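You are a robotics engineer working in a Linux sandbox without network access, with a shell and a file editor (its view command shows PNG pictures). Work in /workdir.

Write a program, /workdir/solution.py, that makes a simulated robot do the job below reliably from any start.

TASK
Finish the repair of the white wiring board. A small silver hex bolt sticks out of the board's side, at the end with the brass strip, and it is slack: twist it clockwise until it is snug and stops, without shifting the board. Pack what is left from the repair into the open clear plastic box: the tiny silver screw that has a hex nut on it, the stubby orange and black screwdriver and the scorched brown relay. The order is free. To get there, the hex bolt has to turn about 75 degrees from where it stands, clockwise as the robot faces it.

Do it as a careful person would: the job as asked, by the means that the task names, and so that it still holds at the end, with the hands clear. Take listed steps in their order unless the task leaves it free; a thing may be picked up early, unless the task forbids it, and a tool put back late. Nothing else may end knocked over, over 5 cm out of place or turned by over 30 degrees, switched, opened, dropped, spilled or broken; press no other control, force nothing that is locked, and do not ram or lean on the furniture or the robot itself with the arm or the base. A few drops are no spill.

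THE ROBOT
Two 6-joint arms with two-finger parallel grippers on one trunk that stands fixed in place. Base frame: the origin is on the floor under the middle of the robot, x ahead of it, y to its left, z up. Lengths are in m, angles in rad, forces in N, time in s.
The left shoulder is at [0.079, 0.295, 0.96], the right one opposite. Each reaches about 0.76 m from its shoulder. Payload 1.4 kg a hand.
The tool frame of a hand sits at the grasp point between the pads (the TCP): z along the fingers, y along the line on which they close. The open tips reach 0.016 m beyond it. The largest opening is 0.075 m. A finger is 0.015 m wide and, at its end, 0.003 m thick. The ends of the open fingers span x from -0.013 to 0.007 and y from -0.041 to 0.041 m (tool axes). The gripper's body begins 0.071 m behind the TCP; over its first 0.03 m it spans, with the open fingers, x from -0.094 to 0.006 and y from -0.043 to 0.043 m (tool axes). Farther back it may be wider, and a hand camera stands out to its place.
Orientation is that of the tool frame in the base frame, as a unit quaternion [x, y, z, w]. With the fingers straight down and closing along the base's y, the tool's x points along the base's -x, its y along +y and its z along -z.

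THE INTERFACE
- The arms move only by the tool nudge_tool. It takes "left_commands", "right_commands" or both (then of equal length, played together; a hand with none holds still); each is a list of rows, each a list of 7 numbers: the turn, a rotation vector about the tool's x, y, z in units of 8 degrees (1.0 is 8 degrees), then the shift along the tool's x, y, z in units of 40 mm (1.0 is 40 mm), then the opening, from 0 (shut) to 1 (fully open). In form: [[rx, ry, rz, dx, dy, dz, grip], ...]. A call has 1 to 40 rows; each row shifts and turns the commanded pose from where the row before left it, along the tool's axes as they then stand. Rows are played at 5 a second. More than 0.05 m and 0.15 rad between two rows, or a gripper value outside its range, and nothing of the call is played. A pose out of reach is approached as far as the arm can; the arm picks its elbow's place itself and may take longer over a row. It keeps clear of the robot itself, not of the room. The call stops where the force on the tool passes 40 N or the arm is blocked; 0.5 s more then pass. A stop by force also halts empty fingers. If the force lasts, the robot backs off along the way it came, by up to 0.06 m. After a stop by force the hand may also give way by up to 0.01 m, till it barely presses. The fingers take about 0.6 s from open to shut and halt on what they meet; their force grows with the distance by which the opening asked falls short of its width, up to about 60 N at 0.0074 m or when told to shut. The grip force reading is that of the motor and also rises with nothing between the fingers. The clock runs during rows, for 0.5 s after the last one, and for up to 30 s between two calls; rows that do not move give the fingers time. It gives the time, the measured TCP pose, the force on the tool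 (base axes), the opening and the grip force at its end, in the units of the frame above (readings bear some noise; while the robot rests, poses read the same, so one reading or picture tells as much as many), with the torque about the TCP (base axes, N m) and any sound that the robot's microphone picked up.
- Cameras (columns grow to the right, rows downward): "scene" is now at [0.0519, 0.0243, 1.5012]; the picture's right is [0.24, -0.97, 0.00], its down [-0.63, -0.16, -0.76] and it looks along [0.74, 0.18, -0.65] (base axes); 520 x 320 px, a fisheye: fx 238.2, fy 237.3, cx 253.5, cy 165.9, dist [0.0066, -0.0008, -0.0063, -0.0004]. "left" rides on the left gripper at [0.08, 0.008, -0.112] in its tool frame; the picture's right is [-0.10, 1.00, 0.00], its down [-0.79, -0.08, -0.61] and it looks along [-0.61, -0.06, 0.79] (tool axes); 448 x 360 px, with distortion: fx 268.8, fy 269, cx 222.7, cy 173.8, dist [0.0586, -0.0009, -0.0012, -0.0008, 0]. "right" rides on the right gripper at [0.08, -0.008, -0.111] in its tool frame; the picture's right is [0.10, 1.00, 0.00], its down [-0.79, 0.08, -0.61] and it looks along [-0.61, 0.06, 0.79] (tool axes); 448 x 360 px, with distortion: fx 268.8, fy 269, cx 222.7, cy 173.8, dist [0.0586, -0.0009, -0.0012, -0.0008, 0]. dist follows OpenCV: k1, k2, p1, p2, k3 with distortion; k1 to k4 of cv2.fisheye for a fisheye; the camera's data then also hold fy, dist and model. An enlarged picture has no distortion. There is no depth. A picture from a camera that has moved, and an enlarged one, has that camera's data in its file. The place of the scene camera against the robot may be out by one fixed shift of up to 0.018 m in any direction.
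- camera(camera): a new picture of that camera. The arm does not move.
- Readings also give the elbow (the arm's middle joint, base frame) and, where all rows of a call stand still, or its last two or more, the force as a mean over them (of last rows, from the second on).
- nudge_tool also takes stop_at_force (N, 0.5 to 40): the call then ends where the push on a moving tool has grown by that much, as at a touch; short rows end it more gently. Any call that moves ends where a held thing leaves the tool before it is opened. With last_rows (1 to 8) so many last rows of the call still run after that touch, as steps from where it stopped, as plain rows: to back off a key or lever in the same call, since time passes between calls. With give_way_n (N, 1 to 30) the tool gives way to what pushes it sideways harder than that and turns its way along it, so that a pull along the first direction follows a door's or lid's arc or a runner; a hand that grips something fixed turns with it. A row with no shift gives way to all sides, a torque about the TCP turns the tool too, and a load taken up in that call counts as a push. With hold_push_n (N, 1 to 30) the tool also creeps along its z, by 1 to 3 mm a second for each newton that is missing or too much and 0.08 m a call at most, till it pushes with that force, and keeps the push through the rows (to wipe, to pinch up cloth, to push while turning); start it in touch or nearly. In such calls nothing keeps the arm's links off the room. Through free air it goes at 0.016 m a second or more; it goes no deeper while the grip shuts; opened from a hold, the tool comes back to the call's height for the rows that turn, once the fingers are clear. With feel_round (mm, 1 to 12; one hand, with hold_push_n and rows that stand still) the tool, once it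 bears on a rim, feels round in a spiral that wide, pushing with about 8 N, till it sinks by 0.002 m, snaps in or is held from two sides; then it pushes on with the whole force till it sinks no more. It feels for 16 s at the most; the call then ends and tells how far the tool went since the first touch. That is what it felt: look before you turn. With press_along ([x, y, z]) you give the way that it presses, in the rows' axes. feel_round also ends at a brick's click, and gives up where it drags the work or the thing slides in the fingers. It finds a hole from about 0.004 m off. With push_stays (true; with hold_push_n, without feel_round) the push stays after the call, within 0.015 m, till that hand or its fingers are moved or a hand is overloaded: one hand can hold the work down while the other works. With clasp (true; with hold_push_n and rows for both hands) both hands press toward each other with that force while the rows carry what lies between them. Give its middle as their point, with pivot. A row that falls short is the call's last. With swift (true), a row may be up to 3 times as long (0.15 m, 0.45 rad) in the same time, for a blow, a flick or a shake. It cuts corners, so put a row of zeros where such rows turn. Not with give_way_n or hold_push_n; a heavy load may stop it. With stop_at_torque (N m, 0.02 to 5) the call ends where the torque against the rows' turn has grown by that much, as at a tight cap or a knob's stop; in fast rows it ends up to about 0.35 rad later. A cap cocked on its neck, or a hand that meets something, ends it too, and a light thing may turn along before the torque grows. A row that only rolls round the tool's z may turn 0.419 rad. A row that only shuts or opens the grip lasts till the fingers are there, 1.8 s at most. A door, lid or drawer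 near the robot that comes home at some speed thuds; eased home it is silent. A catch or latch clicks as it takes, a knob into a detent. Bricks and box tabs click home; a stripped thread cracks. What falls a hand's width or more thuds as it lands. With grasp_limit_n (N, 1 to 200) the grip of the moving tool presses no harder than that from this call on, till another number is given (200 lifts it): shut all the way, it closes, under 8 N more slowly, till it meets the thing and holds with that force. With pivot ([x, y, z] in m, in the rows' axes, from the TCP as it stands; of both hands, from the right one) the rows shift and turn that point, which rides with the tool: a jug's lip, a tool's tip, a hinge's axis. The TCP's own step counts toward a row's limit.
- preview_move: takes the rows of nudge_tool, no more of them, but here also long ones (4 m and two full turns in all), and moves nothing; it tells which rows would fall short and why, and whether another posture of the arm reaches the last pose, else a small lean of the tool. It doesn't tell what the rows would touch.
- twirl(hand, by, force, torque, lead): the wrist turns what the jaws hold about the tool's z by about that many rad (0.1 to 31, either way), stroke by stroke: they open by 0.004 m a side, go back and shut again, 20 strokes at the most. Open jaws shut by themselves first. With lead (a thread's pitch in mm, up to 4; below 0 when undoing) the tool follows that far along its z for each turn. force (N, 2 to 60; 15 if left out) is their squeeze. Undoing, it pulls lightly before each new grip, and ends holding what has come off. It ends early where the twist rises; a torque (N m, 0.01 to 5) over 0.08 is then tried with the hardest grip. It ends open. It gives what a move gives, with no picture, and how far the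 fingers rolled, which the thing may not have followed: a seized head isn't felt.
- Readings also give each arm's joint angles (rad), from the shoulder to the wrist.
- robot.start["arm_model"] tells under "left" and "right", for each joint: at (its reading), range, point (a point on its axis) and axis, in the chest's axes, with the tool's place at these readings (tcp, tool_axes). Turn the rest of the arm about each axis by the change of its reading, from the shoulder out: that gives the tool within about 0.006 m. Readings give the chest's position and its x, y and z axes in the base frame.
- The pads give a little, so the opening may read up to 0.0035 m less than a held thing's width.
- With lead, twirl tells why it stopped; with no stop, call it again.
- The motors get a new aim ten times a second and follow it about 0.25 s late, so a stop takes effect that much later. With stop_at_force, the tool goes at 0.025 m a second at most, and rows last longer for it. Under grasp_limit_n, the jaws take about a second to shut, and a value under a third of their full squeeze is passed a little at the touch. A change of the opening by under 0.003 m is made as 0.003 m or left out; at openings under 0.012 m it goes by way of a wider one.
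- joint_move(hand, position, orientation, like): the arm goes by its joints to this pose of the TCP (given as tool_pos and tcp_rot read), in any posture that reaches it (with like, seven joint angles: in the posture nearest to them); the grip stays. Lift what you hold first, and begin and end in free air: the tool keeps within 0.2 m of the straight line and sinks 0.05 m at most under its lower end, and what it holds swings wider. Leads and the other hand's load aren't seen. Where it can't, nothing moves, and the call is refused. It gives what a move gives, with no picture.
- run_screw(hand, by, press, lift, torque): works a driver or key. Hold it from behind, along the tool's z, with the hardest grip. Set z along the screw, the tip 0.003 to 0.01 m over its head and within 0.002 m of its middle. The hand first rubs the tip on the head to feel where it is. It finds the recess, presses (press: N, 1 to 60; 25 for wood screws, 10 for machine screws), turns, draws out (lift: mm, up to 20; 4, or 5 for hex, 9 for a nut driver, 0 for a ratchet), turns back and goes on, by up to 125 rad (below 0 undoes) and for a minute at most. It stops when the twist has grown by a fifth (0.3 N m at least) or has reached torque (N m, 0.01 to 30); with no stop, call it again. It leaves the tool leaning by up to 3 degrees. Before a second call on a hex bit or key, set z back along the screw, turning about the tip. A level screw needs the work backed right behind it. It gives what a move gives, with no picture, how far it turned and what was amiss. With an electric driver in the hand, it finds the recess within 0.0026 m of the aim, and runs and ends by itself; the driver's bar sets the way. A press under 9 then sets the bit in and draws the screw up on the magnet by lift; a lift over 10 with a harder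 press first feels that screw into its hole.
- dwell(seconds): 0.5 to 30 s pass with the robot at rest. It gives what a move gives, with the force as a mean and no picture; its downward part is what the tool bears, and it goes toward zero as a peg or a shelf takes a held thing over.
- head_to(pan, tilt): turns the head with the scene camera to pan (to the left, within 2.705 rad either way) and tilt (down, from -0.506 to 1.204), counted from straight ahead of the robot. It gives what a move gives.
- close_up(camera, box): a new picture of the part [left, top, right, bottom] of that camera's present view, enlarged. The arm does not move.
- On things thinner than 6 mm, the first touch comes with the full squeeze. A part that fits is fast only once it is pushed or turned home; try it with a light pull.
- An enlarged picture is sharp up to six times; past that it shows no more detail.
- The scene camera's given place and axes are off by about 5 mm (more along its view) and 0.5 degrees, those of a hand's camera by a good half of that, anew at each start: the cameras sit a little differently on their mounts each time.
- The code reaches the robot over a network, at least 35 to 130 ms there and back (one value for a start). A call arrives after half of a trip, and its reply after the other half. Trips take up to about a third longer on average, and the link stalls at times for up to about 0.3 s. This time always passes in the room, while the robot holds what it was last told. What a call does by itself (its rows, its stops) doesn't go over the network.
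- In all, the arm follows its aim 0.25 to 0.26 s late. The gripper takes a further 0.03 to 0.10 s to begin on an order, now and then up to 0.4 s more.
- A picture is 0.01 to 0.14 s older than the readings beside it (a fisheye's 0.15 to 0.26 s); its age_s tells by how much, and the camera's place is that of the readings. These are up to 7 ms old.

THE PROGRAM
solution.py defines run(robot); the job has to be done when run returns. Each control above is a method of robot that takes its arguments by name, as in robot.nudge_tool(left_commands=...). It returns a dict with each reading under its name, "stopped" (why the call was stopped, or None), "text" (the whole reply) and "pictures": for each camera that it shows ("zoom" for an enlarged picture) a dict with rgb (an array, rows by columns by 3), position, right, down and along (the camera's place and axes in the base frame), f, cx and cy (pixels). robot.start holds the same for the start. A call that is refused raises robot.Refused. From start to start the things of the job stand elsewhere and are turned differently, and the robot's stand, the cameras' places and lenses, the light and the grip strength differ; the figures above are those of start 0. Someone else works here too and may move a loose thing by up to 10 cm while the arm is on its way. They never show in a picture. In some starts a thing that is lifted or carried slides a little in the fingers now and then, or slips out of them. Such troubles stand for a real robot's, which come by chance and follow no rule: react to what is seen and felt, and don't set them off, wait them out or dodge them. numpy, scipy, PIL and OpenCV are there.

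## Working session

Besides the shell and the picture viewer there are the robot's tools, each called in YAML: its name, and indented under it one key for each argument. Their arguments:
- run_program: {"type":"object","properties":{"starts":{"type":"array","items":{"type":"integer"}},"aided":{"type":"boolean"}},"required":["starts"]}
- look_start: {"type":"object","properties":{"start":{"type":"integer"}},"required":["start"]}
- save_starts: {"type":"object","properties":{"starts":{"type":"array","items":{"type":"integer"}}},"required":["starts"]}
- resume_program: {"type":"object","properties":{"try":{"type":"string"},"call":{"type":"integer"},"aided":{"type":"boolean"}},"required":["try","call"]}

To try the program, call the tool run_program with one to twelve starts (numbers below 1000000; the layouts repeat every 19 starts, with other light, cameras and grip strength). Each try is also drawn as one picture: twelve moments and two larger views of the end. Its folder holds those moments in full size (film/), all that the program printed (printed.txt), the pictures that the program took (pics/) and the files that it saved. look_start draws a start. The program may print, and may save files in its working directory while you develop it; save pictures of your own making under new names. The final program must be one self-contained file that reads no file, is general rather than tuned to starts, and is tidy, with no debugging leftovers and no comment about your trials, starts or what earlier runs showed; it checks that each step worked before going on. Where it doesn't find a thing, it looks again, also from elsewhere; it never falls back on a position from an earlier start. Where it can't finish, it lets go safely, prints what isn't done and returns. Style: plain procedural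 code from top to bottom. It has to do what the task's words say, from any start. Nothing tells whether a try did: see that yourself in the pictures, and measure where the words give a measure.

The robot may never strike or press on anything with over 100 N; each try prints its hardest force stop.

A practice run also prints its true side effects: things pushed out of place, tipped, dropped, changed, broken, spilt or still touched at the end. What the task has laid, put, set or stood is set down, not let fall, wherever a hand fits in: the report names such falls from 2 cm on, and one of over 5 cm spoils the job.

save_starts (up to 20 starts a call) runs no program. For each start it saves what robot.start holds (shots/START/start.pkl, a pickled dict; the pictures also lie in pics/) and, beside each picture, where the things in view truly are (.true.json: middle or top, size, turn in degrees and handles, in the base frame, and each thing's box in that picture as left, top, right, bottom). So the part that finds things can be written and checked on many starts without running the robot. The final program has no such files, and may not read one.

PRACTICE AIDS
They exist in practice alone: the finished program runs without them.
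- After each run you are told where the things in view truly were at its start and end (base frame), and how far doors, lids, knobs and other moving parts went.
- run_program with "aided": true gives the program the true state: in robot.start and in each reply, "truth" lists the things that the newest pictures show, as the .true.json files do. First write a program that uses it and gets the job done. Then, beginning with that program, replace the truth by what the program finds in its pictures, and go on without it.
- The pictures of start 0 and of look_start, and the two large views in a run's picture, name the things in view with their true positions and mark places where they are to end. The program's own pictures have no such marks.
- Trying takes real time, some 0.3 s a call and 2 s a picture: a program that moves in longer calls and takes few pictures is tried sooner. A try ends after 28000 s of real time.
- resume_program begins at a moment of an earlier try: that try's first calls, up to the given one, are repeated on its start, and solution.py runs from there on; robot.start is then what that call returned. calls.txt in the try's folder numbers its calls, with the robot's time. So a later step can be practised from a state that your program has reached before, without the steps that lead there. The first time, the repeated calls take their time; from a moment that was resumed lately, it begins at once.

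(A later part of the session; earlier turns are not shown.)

View /workdir/v/scene0.png

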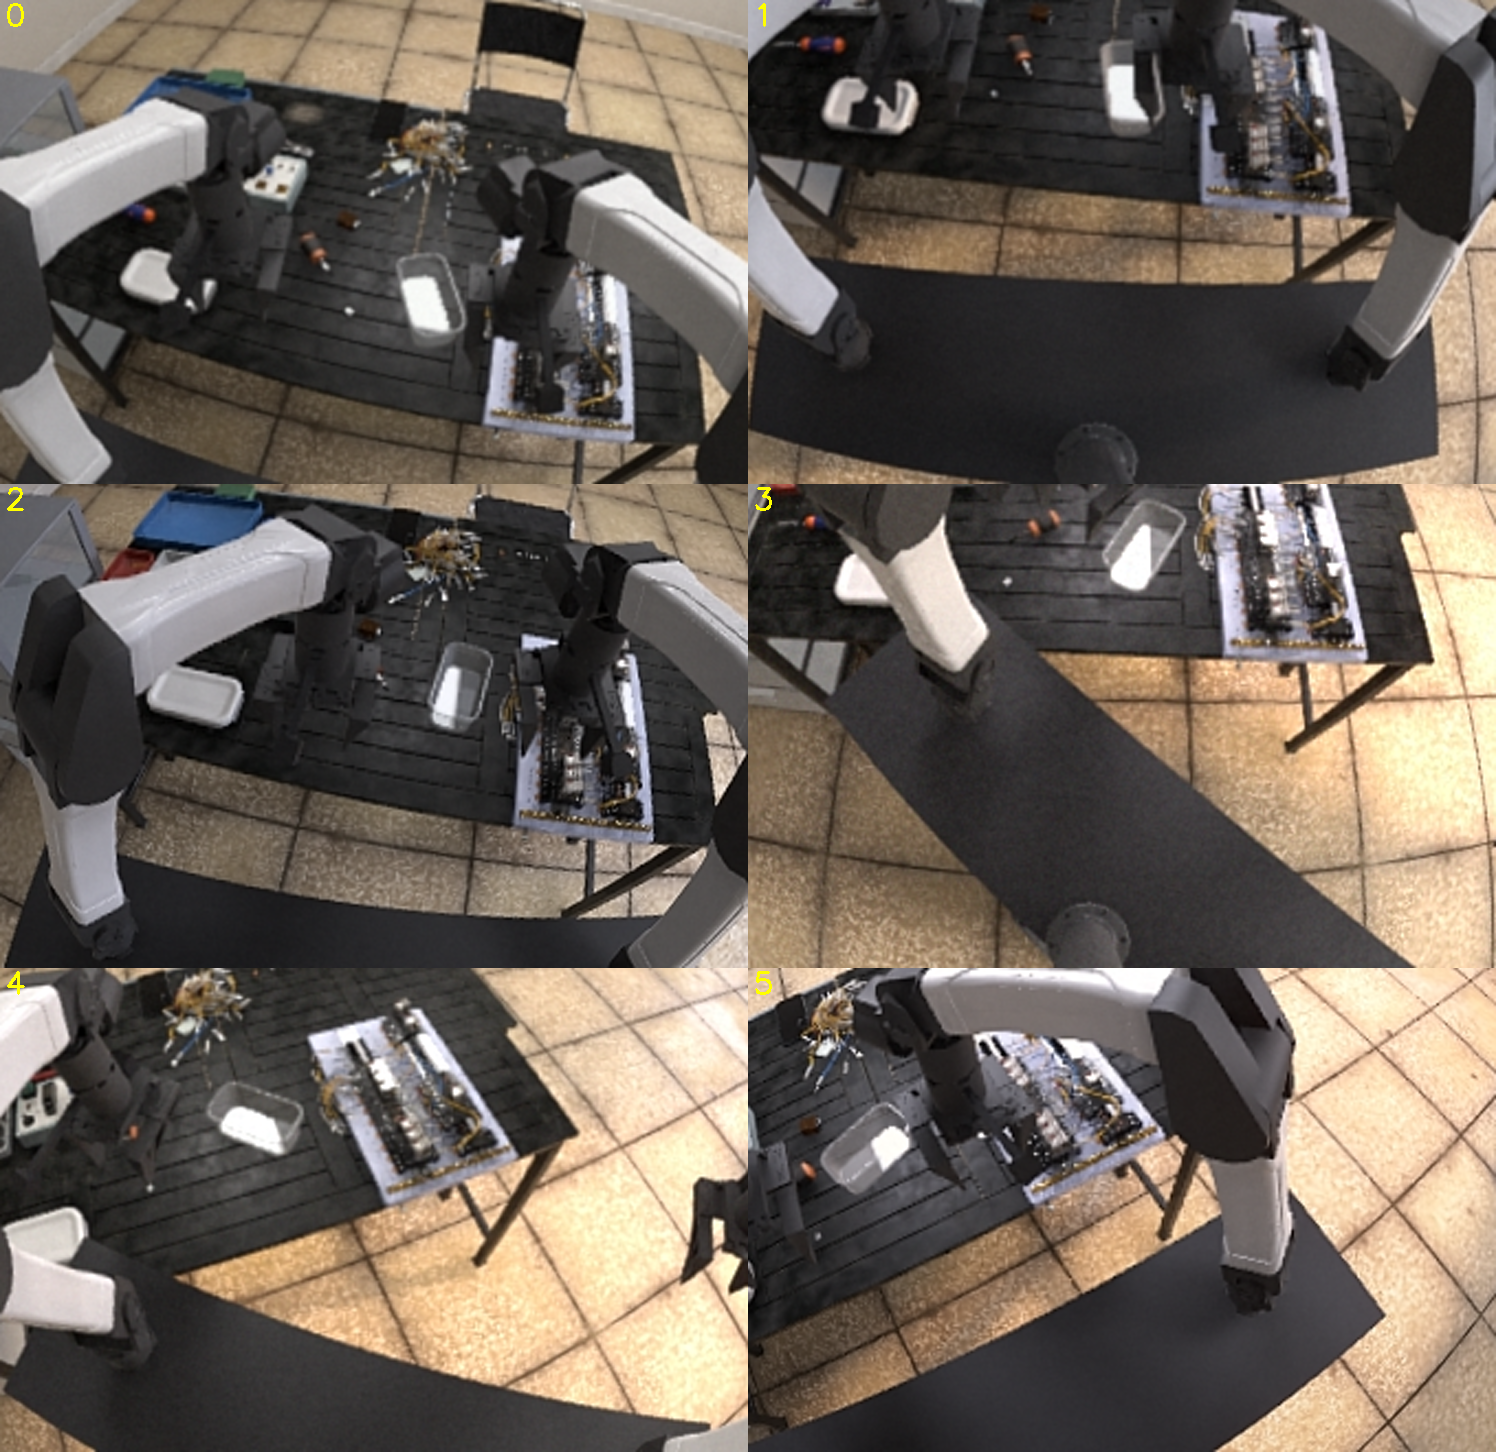

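View /workdir/v/scene1.png

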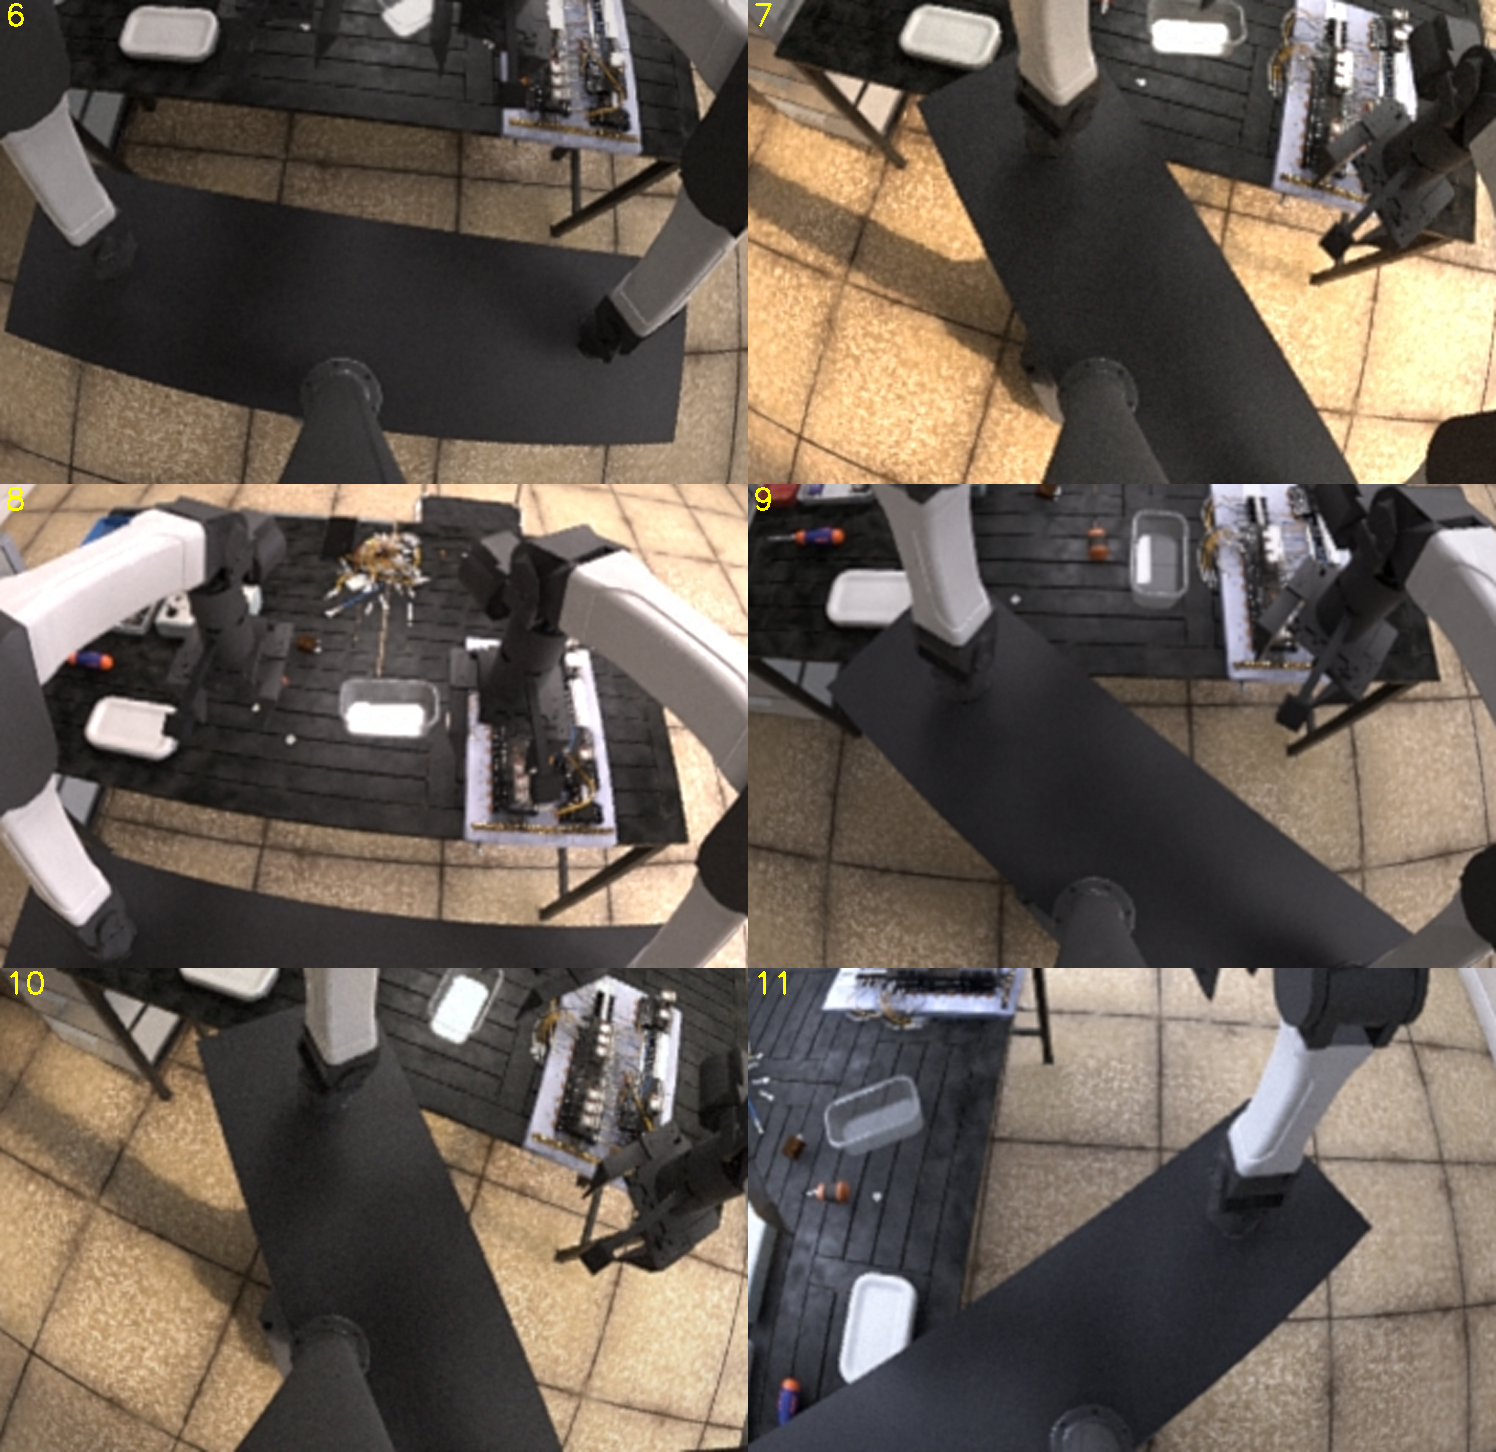

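View /workdir/v/scene2.png

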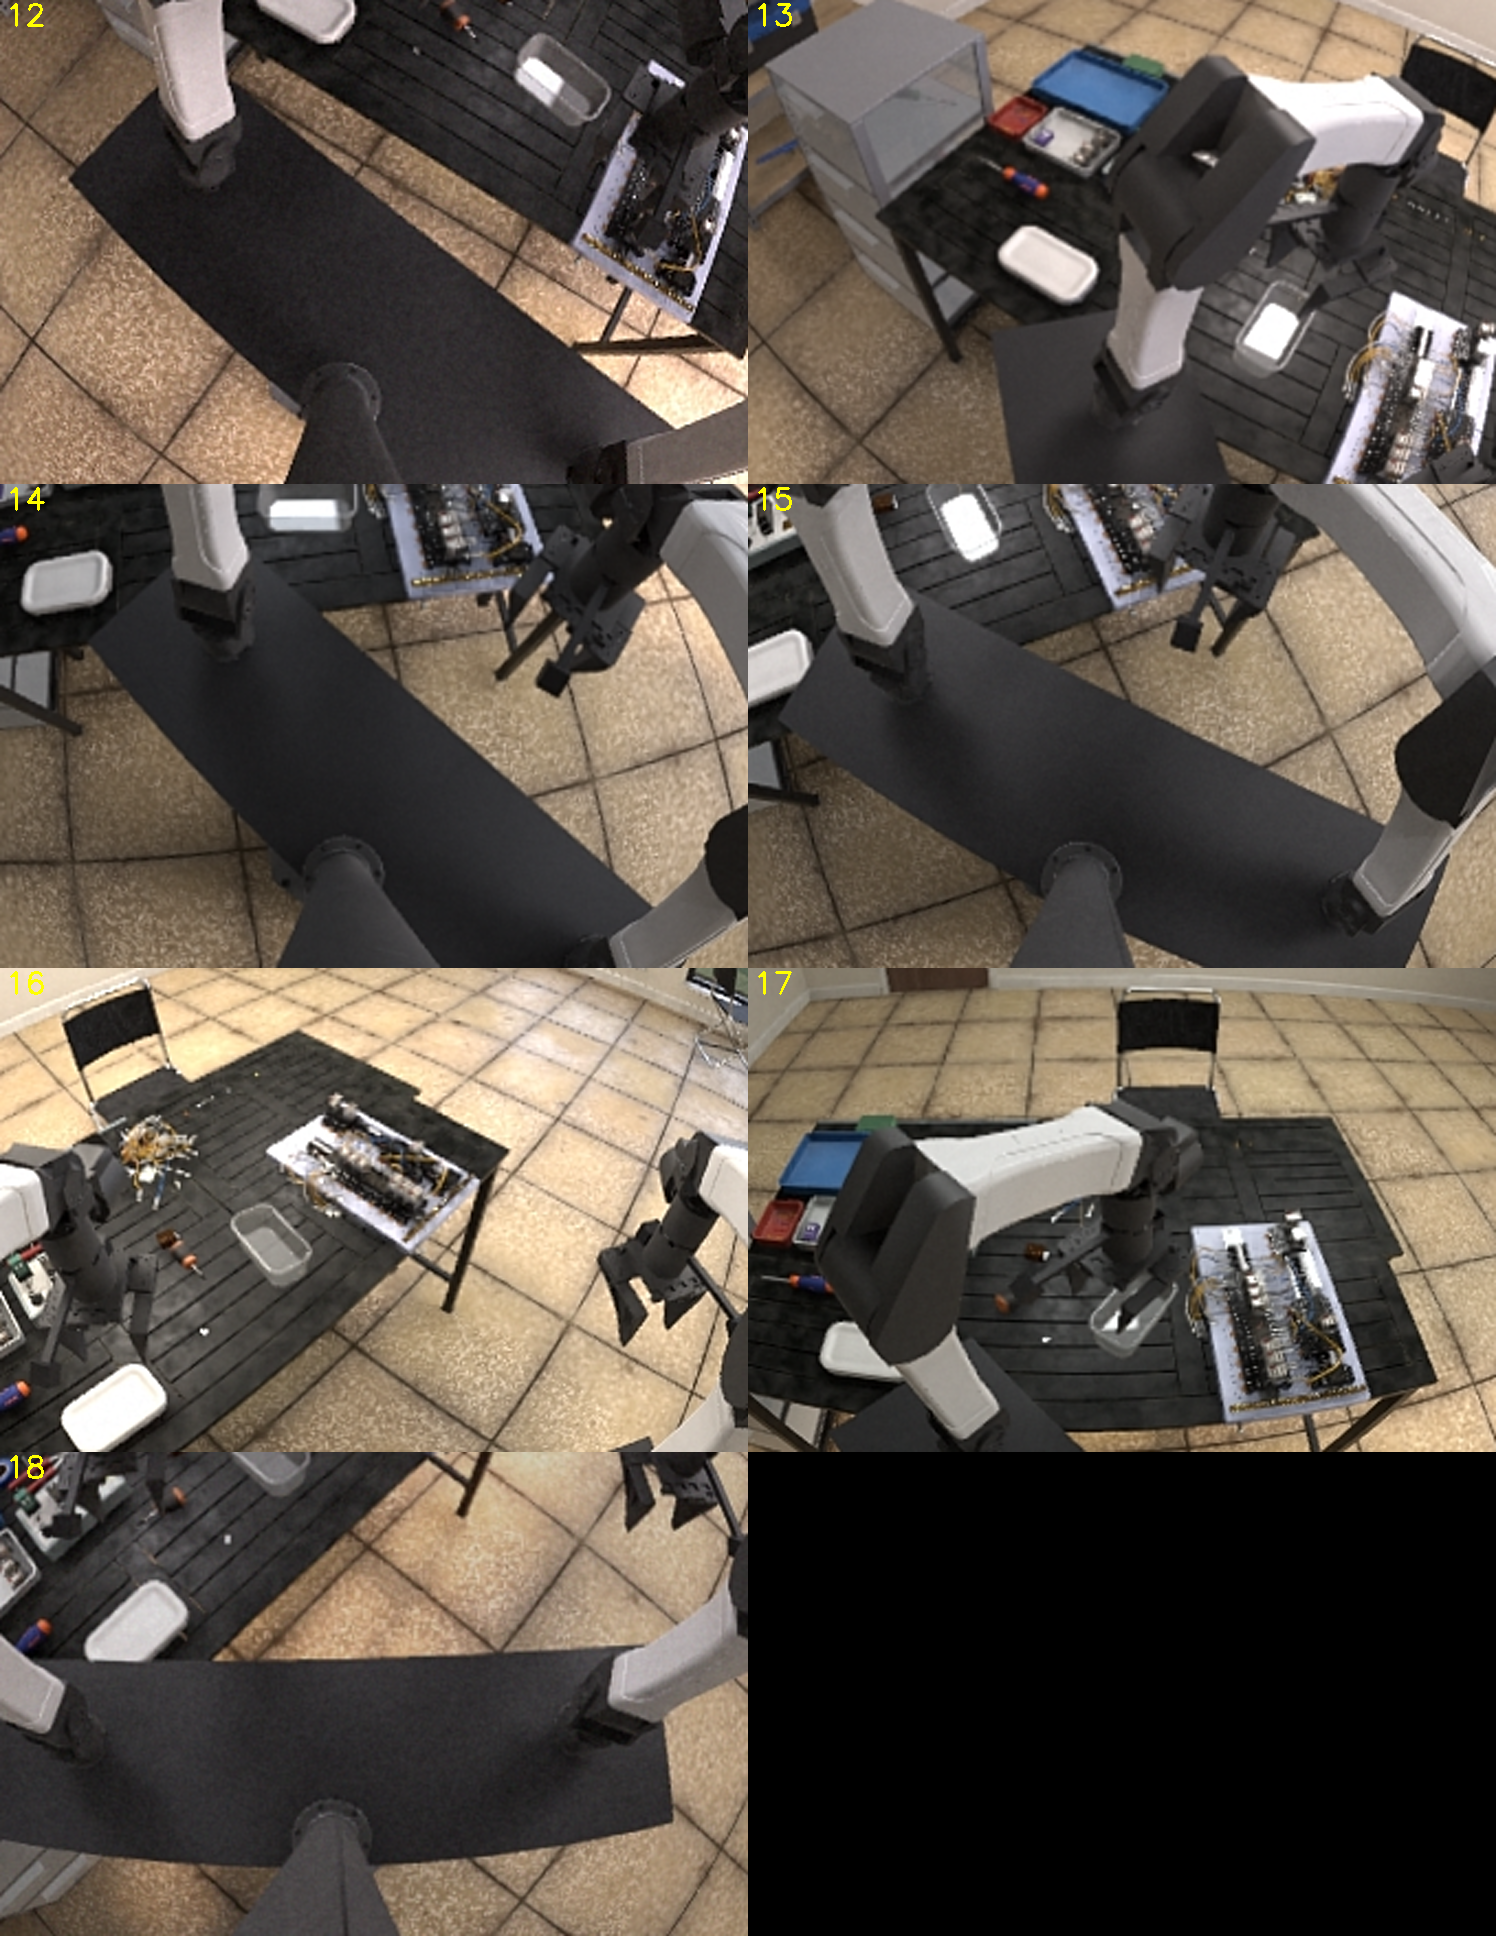

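```bash
cd /workdir; cat > /tmp/t2.py <<'E'
import pickle,cv2
import numpy as np
ims=[]
for s,c in [(0,'right'),(0,'left'),(8,'right'),(15,'right')]:
    d=pickle.load(open(f'shots/{s}/start.pkl','rb'))
    im=d['pictures'][c]['rgb'][:,:,::-1].copy()
    im=cv2.resize(im,None,fx=1.7,fy=1.7,interpolation=cv2.INTER_CUBIC)
    ims.append(im)
cv2.imwrite(f'v/a.png',np.vstack([np.hstack(ims[i:i+2]) for i in range(0,len(ims),2)]))
E
python3 /tmp/t2.py
cat > solution.py <<'E'
import pickle, numpy as np, time, os
def run(robot):
    log=[]
    print(os.getcwd())
    print([k for k in dir(robot) if not k.startswith('_')])
    def rec(name,r):
        log.append((name,r)); print('==',name); print(r['text']); print([k for k in r], {k:[(a,b) for a,b in v.items() if a!='rgb'] for k,v in r['pictures'].items()})
        return r
    rec('zoom',robot.close_up(camera='right',box=[160,25,235,85]))
    rec('zoom',robot.close_up(camera='left',box=[120,140,195,200]))
    rec('zoom',robot.close_up(camera='left',box=[165,185,255,260]))
    rec('head',robot.head_to(pan=0.0,tilt=1.0))
    rec('cam',robot.camera(camera='scene'))
    rec('zoom',robot.close_up(camera='scene',box=[200,80,400,220]))
    rec('prev',robot.preview_move(right_commands=[[0,0,0,0,0,3,1],[0,-5,0,0,0,0,1],[0,-5,0,0,0,0,1]]))
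    rec('n',robot.nudge_tool(right_commands=[[0,0,0,0,0,0.5,1],[0,0,0,0,0,0.5,1]]))
    rec('n',robot.nudge_tool(right_commands=[[0,0,0,0,0,0,0.2]]))
    rec('d',robot.dwell(seconds=0.5))
    pickle.dump(log,open('log.pkl','wb'))
E
```

```text
(no output)
```

View /workdir/v/a.png

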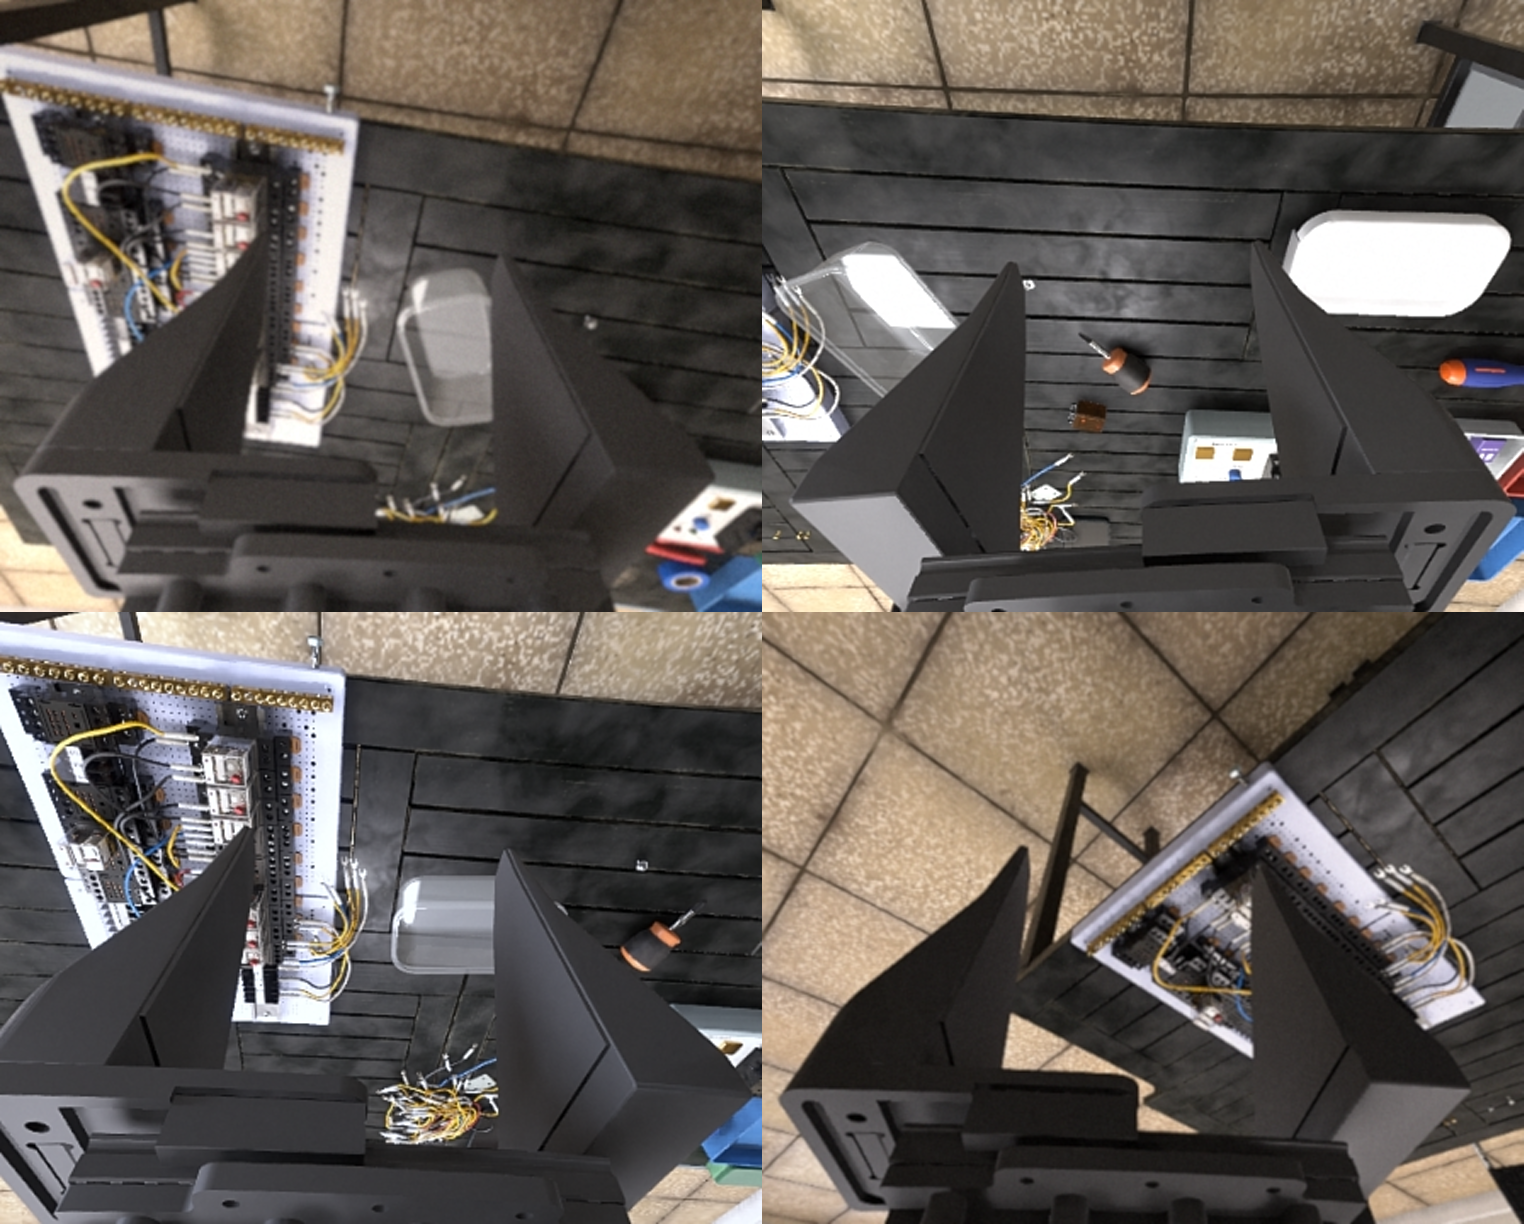

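run_program:
  starts: [0]
  aided: true

```text
start 0: the program ran to its end; ended at 5 s after 10 calls; force stops 0; side effects: none; picture: runs/002_start0/film.png
truly, at the start (base frame, m): hex bolt middle [0.332, -0.153, 0.714], turned to 75.0 degrees (shut 0.0, open 1800.0); spare screw with nut middle [0.503, 0.115, 0.712], turned 46.0 degrees; lidded parts box middle [0.538, -0.013, 0.735], turned -157.0 degrees; stubby screwdriver middle [0.598, 0.194, 0.721], turned -131.0 degrees; scorched relay middle [0.697, 0.161, 0.716], turned 68.0 degrees; plug-in relay middle [0.394, -0.207, 0.767], turned 179.0 degrees; plug-in relay middle [0.417, -0.208, 0.767], turned 179.0 degrees; plug-in relay middle [0.441, -0.208, 0.767], turned 179.0 degrees; ninth front relay base middle [0.394, -0.207, 0.739], slid to 0.0 (shut 0.0, open 0.0); eighth front relay base middle [0.417, -0.207, 0.739], slid to 0.0 (shut 0.0, open 0.0); yellow wire length middle [0.389, -0.249, 0.744], turned to -0.0 degrees (shut 0.0, open 110.0); seventh front relay base middle [0.441, -0.208, 0.739], slid to 0.0 (shut 0.0, open 0.0); yellow wire length middle [0.382, -0.276, 0.757], turned to 0.0 degrees (shut 0.0, open 110.0); black wire length middle [0.412, -0.249, 0.744], turned to -0.1 degrees (shut 0.0, open 110.0); black wire length middle [0.421, -0.249, 0.744], turned to -0.0 degrees (shut 0.0, open 110.0); black wire length middle [0.405, -0.277, 0.753], turned to -0.0 degrees (shut 0.0, open 110.0)
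truly, at the end (base frame, m): hex bolt middle [0.332, -0.153, 0.714], turned to 75.0 degrees (shut 0.0, open 1800.0); spare screw with nut middle [0.503, 0.115, 0.712], turned 46.0 degrees; lidded parts box middle [0.538, -0.013, 0.735], turned -157.0 degrees; stubby screwdriver middle [0.598, 0.194, 0.721], turned -131.0 degrees; scorched relay middle [0.697, 0.161, 0.716], turned 68.0 degrees; plug-in relay middle [0.394, -0.207, 0.767], turned 179.0 degrees; plug-in relay middle [0.417, -0.208, 0.767], turned 179.0 degrees; plug-in relay middle [0.441, -0.208, 0.767], turned 179.0 degrees; ninth front relay base middle [0.394, -0.207, 0.739], slid to 0.0 (shut 0.0, open 0.0); eighth front relay base middle [0.417, -0.207, 0.739], slid to 0.0 (shut 0.0, open 0.0); yellow wire length middle [0.389, -0.249, 0.744], turned to -0.0 degrees (shut 0.0, open 110.0); seventh front relay base middle [0.441, -0.208, 0.739], slid to 0.0 (shut 0.0, open 0.0); yellow wire length middle [0.382, -0.276, 0.757], turned to 0.0 degrees (shut 0.0, open 110.0); black wire length middle [0.412, -0.249, 0.744], turned to -0.1 degrees (shut 0.0, open 110.0); black wire length middle [0.421, -0.249, 0.744], turned to -0.0 degrees (shut 0.0, open 110.0); black wire length middle [0.405, -0.277, 0.753], turned to -0.0 degrees (shut 0.0, open 110.0)
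truly, parts that move: hex bolt turns from 0 (shut) to 1800 (open) degrees: 75 at the start, 75 to 75 on the way, 75 at the end; ninth front relay base slides from 0 (shut) to 0 (open) mm: 0 at the start, 0 to 0 on the way, 0 at the end; eighth front relay base slides from 0 (shut) to 0 (open) mm: 0 at the start, 0 to 0 on the way, 0 at the end; yellow wire length turns from 0 (shut) to 110 (open) degrees: -0 at the start, -0 to -0 on the way, -0 at the end; seventh front relay base slides from 0 (shut) to 0 (open) mm: 0 at the start, 0 to 0 on the way, 0 at the end; yellow wire length turns from 0 (shut) to 110 (open) degrees: 0 at the start, 0 to 0 on the way, 0 at the end; black wire length turns from 0 (shut) to 110 (open) degrees: -0.1 at the start, -0.1 to -0.1 on the way, -0.1 at the end; black wire length turns from 0 (shut) to 110 (open) degrees: -0 at the start, -0 to -0 on the way, -0 at the end
.19, 0.12, -0.2]
left_wrist_torque: [0.0, 0.02, -0.03]
left_grip_width: 0.075
left_grasp_force: 0.1
left_joint angles: [0.248, 0.182, 0.0, 1.716, 1.241, 1.574, 0.244]
left_elbow: [0.1262, 0.283, 1.22]
right_tool_pos: [0.3185, -0.0998, 0.9218]
right_tcp_rot: [-0.001, 1.0, 0.008, 0.006]
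right_force: [-0.3, -0.6, 0.9]
right_mean force: [-0.82, -0.74, 1.57]
right_wrist_torque: [0.03, 0.04, 0.01]
right_grip_width: 0.0151
right_grasp_force: 0.0
right_joint angles: [0.583, 0.347, 0.0, 1.644, 1.131, 1.564, 0.579]
right_elbow: [0.152, -0.2389, 1.2079]
right joints allow a turn about the tool's z of: [1.396, -2.793]
chest position: [-0.0002, 0.0001, 0.96]
chest axes: [[1.0, 0.0, 0.0], [0.0, 1.0, 0.0], [0.0, 0.0, 1.0]]
head pan, tilt: [-0.002, 1.0]
['stopped', 'text', 'time', 'left_tool_pos', 'left_tcp_rot', 'left_force', 'left_mean force', 'left_wrist_torque', 'left_grip_width', 'left_grasp_force', 'left_joint angles', 'left_elbow', 'right_tool_pos', 'right_tcp_rot', 'right_force', 'right_mean force', 'right_wrist_torque', 'right_grip_width', 'right_grasp_force', 'right_joint angles', 'right_elbow', "right joints allow a turn about the tool's z of", 'chest position', 'chest axes', 'head pan, tilt', 'truth', 'pictures'] {}
== d
time: 4.6
left_tool_pos: [0.3262, 0.2223, 0.9572]
left_tcp_rot: [0.002, 1.0, 0.001, 0.002]
left_force: [-0.4, -0.5, -0.1]
left_mean force: [-0.15, -0.14, -0.01]
left_wrist_torque: [-0.01, -0.02, 0.01]
left_grip_width: 0.075
left_grasp_force: 0.1
left_joint angles: [0.248, 0.182, 0.0, 1.716, 1.241, 1.574, 0.244]
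left_elbow: [0.1262, 0.283, 1.22]
right_tool_pos: [0.3185, -0.0998, 0.9218]
right_tcp_rot: [-0.001, 1.0, 0.008, 0.006]
right_force: [-1.2, -1.0, 2.6]
right_mean force: [-0.46, -0.52, 1.45]
right_wrist_torque: [-0.01, 0.04, 0.03]
right_grip_width: 0.0151
right_grasp_force: 0.0
right_joint angles: [0.583, 0.347, 0.0, 1.644, 1.131, 1.564, 0.579]
right_elbow: [0.152, -0.2389, 1.2079]
chest position: [-0.0002, 0.0001, 0.96]
chest axes: [[1.0, 0.0, 0.0], [0.0, 1.0, 0.0], [0.0, 0.0, 1.0]]
head pan, tilt: [-0.002, 1.0]
['stopped', 'text', 'time', 'left_tool_pos', 'left_tcp_rot', 'left_force', 'left_mean force', 'left_wrist_torque', 'left_grip_width', 'left_grasp_force', 'left_joint angles', 'left_elbow', 'right_tool_pos', 'right_tcp_rot', 'right_force', 'right_mean force', 'right_wrist_torque', 'right_grip_width', 'right_grasp_force', 'right_joint angles', 'right_elbow', 'chest position', 'chest axes', 'head pan, tilt', 'truth', 'pictures'] {}
```

```bash
cd /workdir; ls -R runs/002_start0 | head -60; cat runs/002_start0/calls.txt; head -c 1500 runs/002_start0/printed.txt; grep -A12 '== prev' runs/002_start0/printed.txt | cut -c1-700; grep "^\['stopped" runs/002_start0/printed.txt | sed 's/.*\] {/{/' | cut -c1-500 | head -4
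```

```text
runs/002_start0:
calls.txt
film
film.png
log.pkl
pics
printed.txt
solution.py

runs/002_start0/film:
00_0s.png
01_0s.png
02_0s.png
03_1s.png
04_1s.png
05_1s.png
06_1s.png
07_1s.png
08_1s.png
09_5s.png
10_5s.png
11_5s.png

runs/002_start0/pics:
000_left.json
000_left.png
000_right.json
000_right.png
000_scene.json
000_scene.png
001_zoom.json
001_zoom.png
002_zoom.json
002_zoom.png
003_zoom.json
003_zoom.png
005_scene.json
005_scene.png
006_zoom.json
006_zoom.png
1 0.0 s close_up
2 0.1 s close_up
3 0.1 s close_up
4 1.4 s head_to
5 1.4 s camera
6 1.4 s close_up
7 1.5 s preview_move
8 2.5 s nudge_tool
9 3.6 s nudge_tool
10 4.6 s dwell
/workdir/runs/002_start0
['Refused', 'start']
== zoom
6.03 times; it has an f, cx and cy of its own
['stopped', 'text', '6.03 times; it has an f, cx and cy of its own', 'truth', 'pictures'] {'zoom': [('position', array([ 0.2368, -0.1106,  1.0677])), ('right', array([-0.0981,  0.9951,  0.0103])), ('down', array([0.7852, 0.071 , 0.6152])), ('along', array([ 0.6114,  0.0685, -0.7884])), ('f', 1621.0), ('cx', 374.0), ('cy', 883.7), ('age_s', 0.108)]}
== zoom
5.99 times; it has an f, cx and cy of its own
['stopped', 'text', '5.99 times; it has an f, cx and cy of its own', 'truth', 'pictures'] {'zoom': [('position', array([0.2453, 0.2296, 1.0684])), ('right', array([0.1011, 0.9948, 0.002 ])), ('down', array([ 0.7852, -0.0811,  0.6139])), ('along', array([ 0.611 , -0.0605, -0.7893])), ('f', 1610.4), ('cx', 611.4), ('cy', 201.7), ('age_s', 0.091)]}
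== zoom
4.81 times; it has an f, cx and cy of its own
['stopped', 'text', '4.81 times; it has an f, cx and cy of its own', 'truth', 'pictures'] {'zoom': [('position', array([0.2453, 0.2296, 1.0684])), ('right', array([0.1011, 0.9948, 0.002 ])), ('down', array([ 0.7852, -0.081 ,  0.6139])), ('along', array([ 0.611 , -0.0605, -0.7893])), ('f', 1292.6), ('cx', 284.6), ('cy', -53.9), ('age_s', 0.098)]}
== head
time: 1.4
left_tool_pos: [0.3262, 0.2223, 0.9572]
left_tcp_rot: [0.002, 1.0, 0.001, 0.002]
left_force: [-0.5, -0.1, 0.1]
left_wrist_torque: [0.01, 0.0, -0.04]
left_grip_width: 0.075
left_grasp_force: 0.0
left_joint angles: [0.248, 0.182,== prev
right hand would fall short: row 3 (row 3: the arm would meet the robot's body; short by 0.0 m and 0.681 rad; another posture of the arm reaches the last pose)
['stopped', 'text', 'right hand would fall short', 'truth', 'pictures'] {}
== n
time: 2.5
left_tool_pos: [0.3262, 0.2223, 0.9572]
left_tcp_rot: [0.002, 1.0, 0.001, 0.002]
left_force: [-0.5, -0.7, -0.4]
left_wrist_torque: [-0.01, 0.0, -0.03]
left_grip_width: 0.075
left_grasp_force: 0.1
left_joint angles: [0.248, 0.182, 0.0, 1.716, 1.241, 1.574, 0.244]
left_elbow: [0.1262, 0.283, 1.22]
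{'zoom': [('position', array([ 0.2368, -0.1106,  1.0677])), ('right', array([-0.0981,  0.9951,  0.0103])), ('down', array([0.7852, 0.071 , 0.6152])), ('along', array([ 0.6114,  0.0685, -0.7884])), ('f', 1621.0), ('cx', 374.0), ('cy', 883.7), ('age_s', 0.108)]}
{'zoom': [('position', array([0.2453, 0.2296, 1.0684])), ('right', array([0.1011, 0.9948, 0.002 ])), ('down', array([ 0.7852, -0.0811,  0.6139])), ('along', array([ 0.611 , -0.0605, -0.7893])), ('f', 1610.4), ('cx', 611.4), ('cy', 201.7), ('age_s', 0.091)]}
{'zoom': [('position', array([0.2453, 0.2296, 1.0684])), ('right', array([0.1011, 0.9948, 0.002 ])), ('down', array([ 0.7852, -0.081 ,  0.6139])), ('along', array([ 0.611 , -0.0605, -0.7893])), ('f', 1292.6), ('cx', 284.6), ('cy', -53.9), ('age_s', 0.098)]}
{}
```

```bash
cd /workdir; cat > mont.py <<'E'
import sys,cv2,numpy as np
def mont(files,out,cols=3,w=500):
    ims=[]
    for f in files:
        im=cv2.imread(f) if isinstance(f,str) else f
        im=cv2.resize(im,(w,int(im.shape[0]*w/im.shape[1])),interpolation=cv2.INTER_AREA if im.shape[1]>w else cv2.INTER_CUBIC)
        if isinstance(f,str): cv2.putText(im,'/'.join(f.split('/')[-3::2])[:-4],(3,14),0,0.45,(0,255,255),1)
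        ims.append(im)
    rows=[]
    for i in range(0,len(ims),cols):
        r=ims[i:i+cols]; h=max(x.shape[0] for x in r)
        r=[np.pad(x,((0,h-x.shape[0]),(0,0),(0,0))) for x in r]
        r+= [np.zeros((h,w,3),np.uint8)]*(cols-len(r))
        rows.append(np.hstack(r))
    cv2.imwrite(out,np.vstack(rows))
if __name__=='__main__':
    mont(sys.argv[3:],'/workdir/v/a.png',int(sys.argv[1]),int(sys.argv[2]))
E
python3 mont.py 3 500 runs/002_start0/pics/00[1-6]*.png runs/002_start0/film/11*; python3 -c "
import cv2,glob
for f in sorted(glob.glob('runs/002_start0/pics/*.png'))+['runs/002_start0/film.png','runs/002_start0/film/11_5s.png']: print(f,cv2.imread(f).shape)"
```

```text
runs/002_start0/pics/000_left.png (360, 448, 3)
runs/002_start0/pics/000_right.png (360, 448, 3)
runs/002_start0/pics/000_scene.png (320, 520, 3)
runs/002_start0/pics/001_zoom.png (358, 448, 3)
runs/002_start0/pics/002_zoom.png (358, 448, 3)
runs/002_start0/pics/003_zoom.png (358, 448, 3)
runs/002_start0/pics/005_scene.png (320, 520, 3)
runs/002_start0/pics/006_zoom.png (520, 520, 3)
runs/002_start0/film.png (1000, 1280, 3)
runs/002_start0/film/11_5s.png (400, 640, 3)
```

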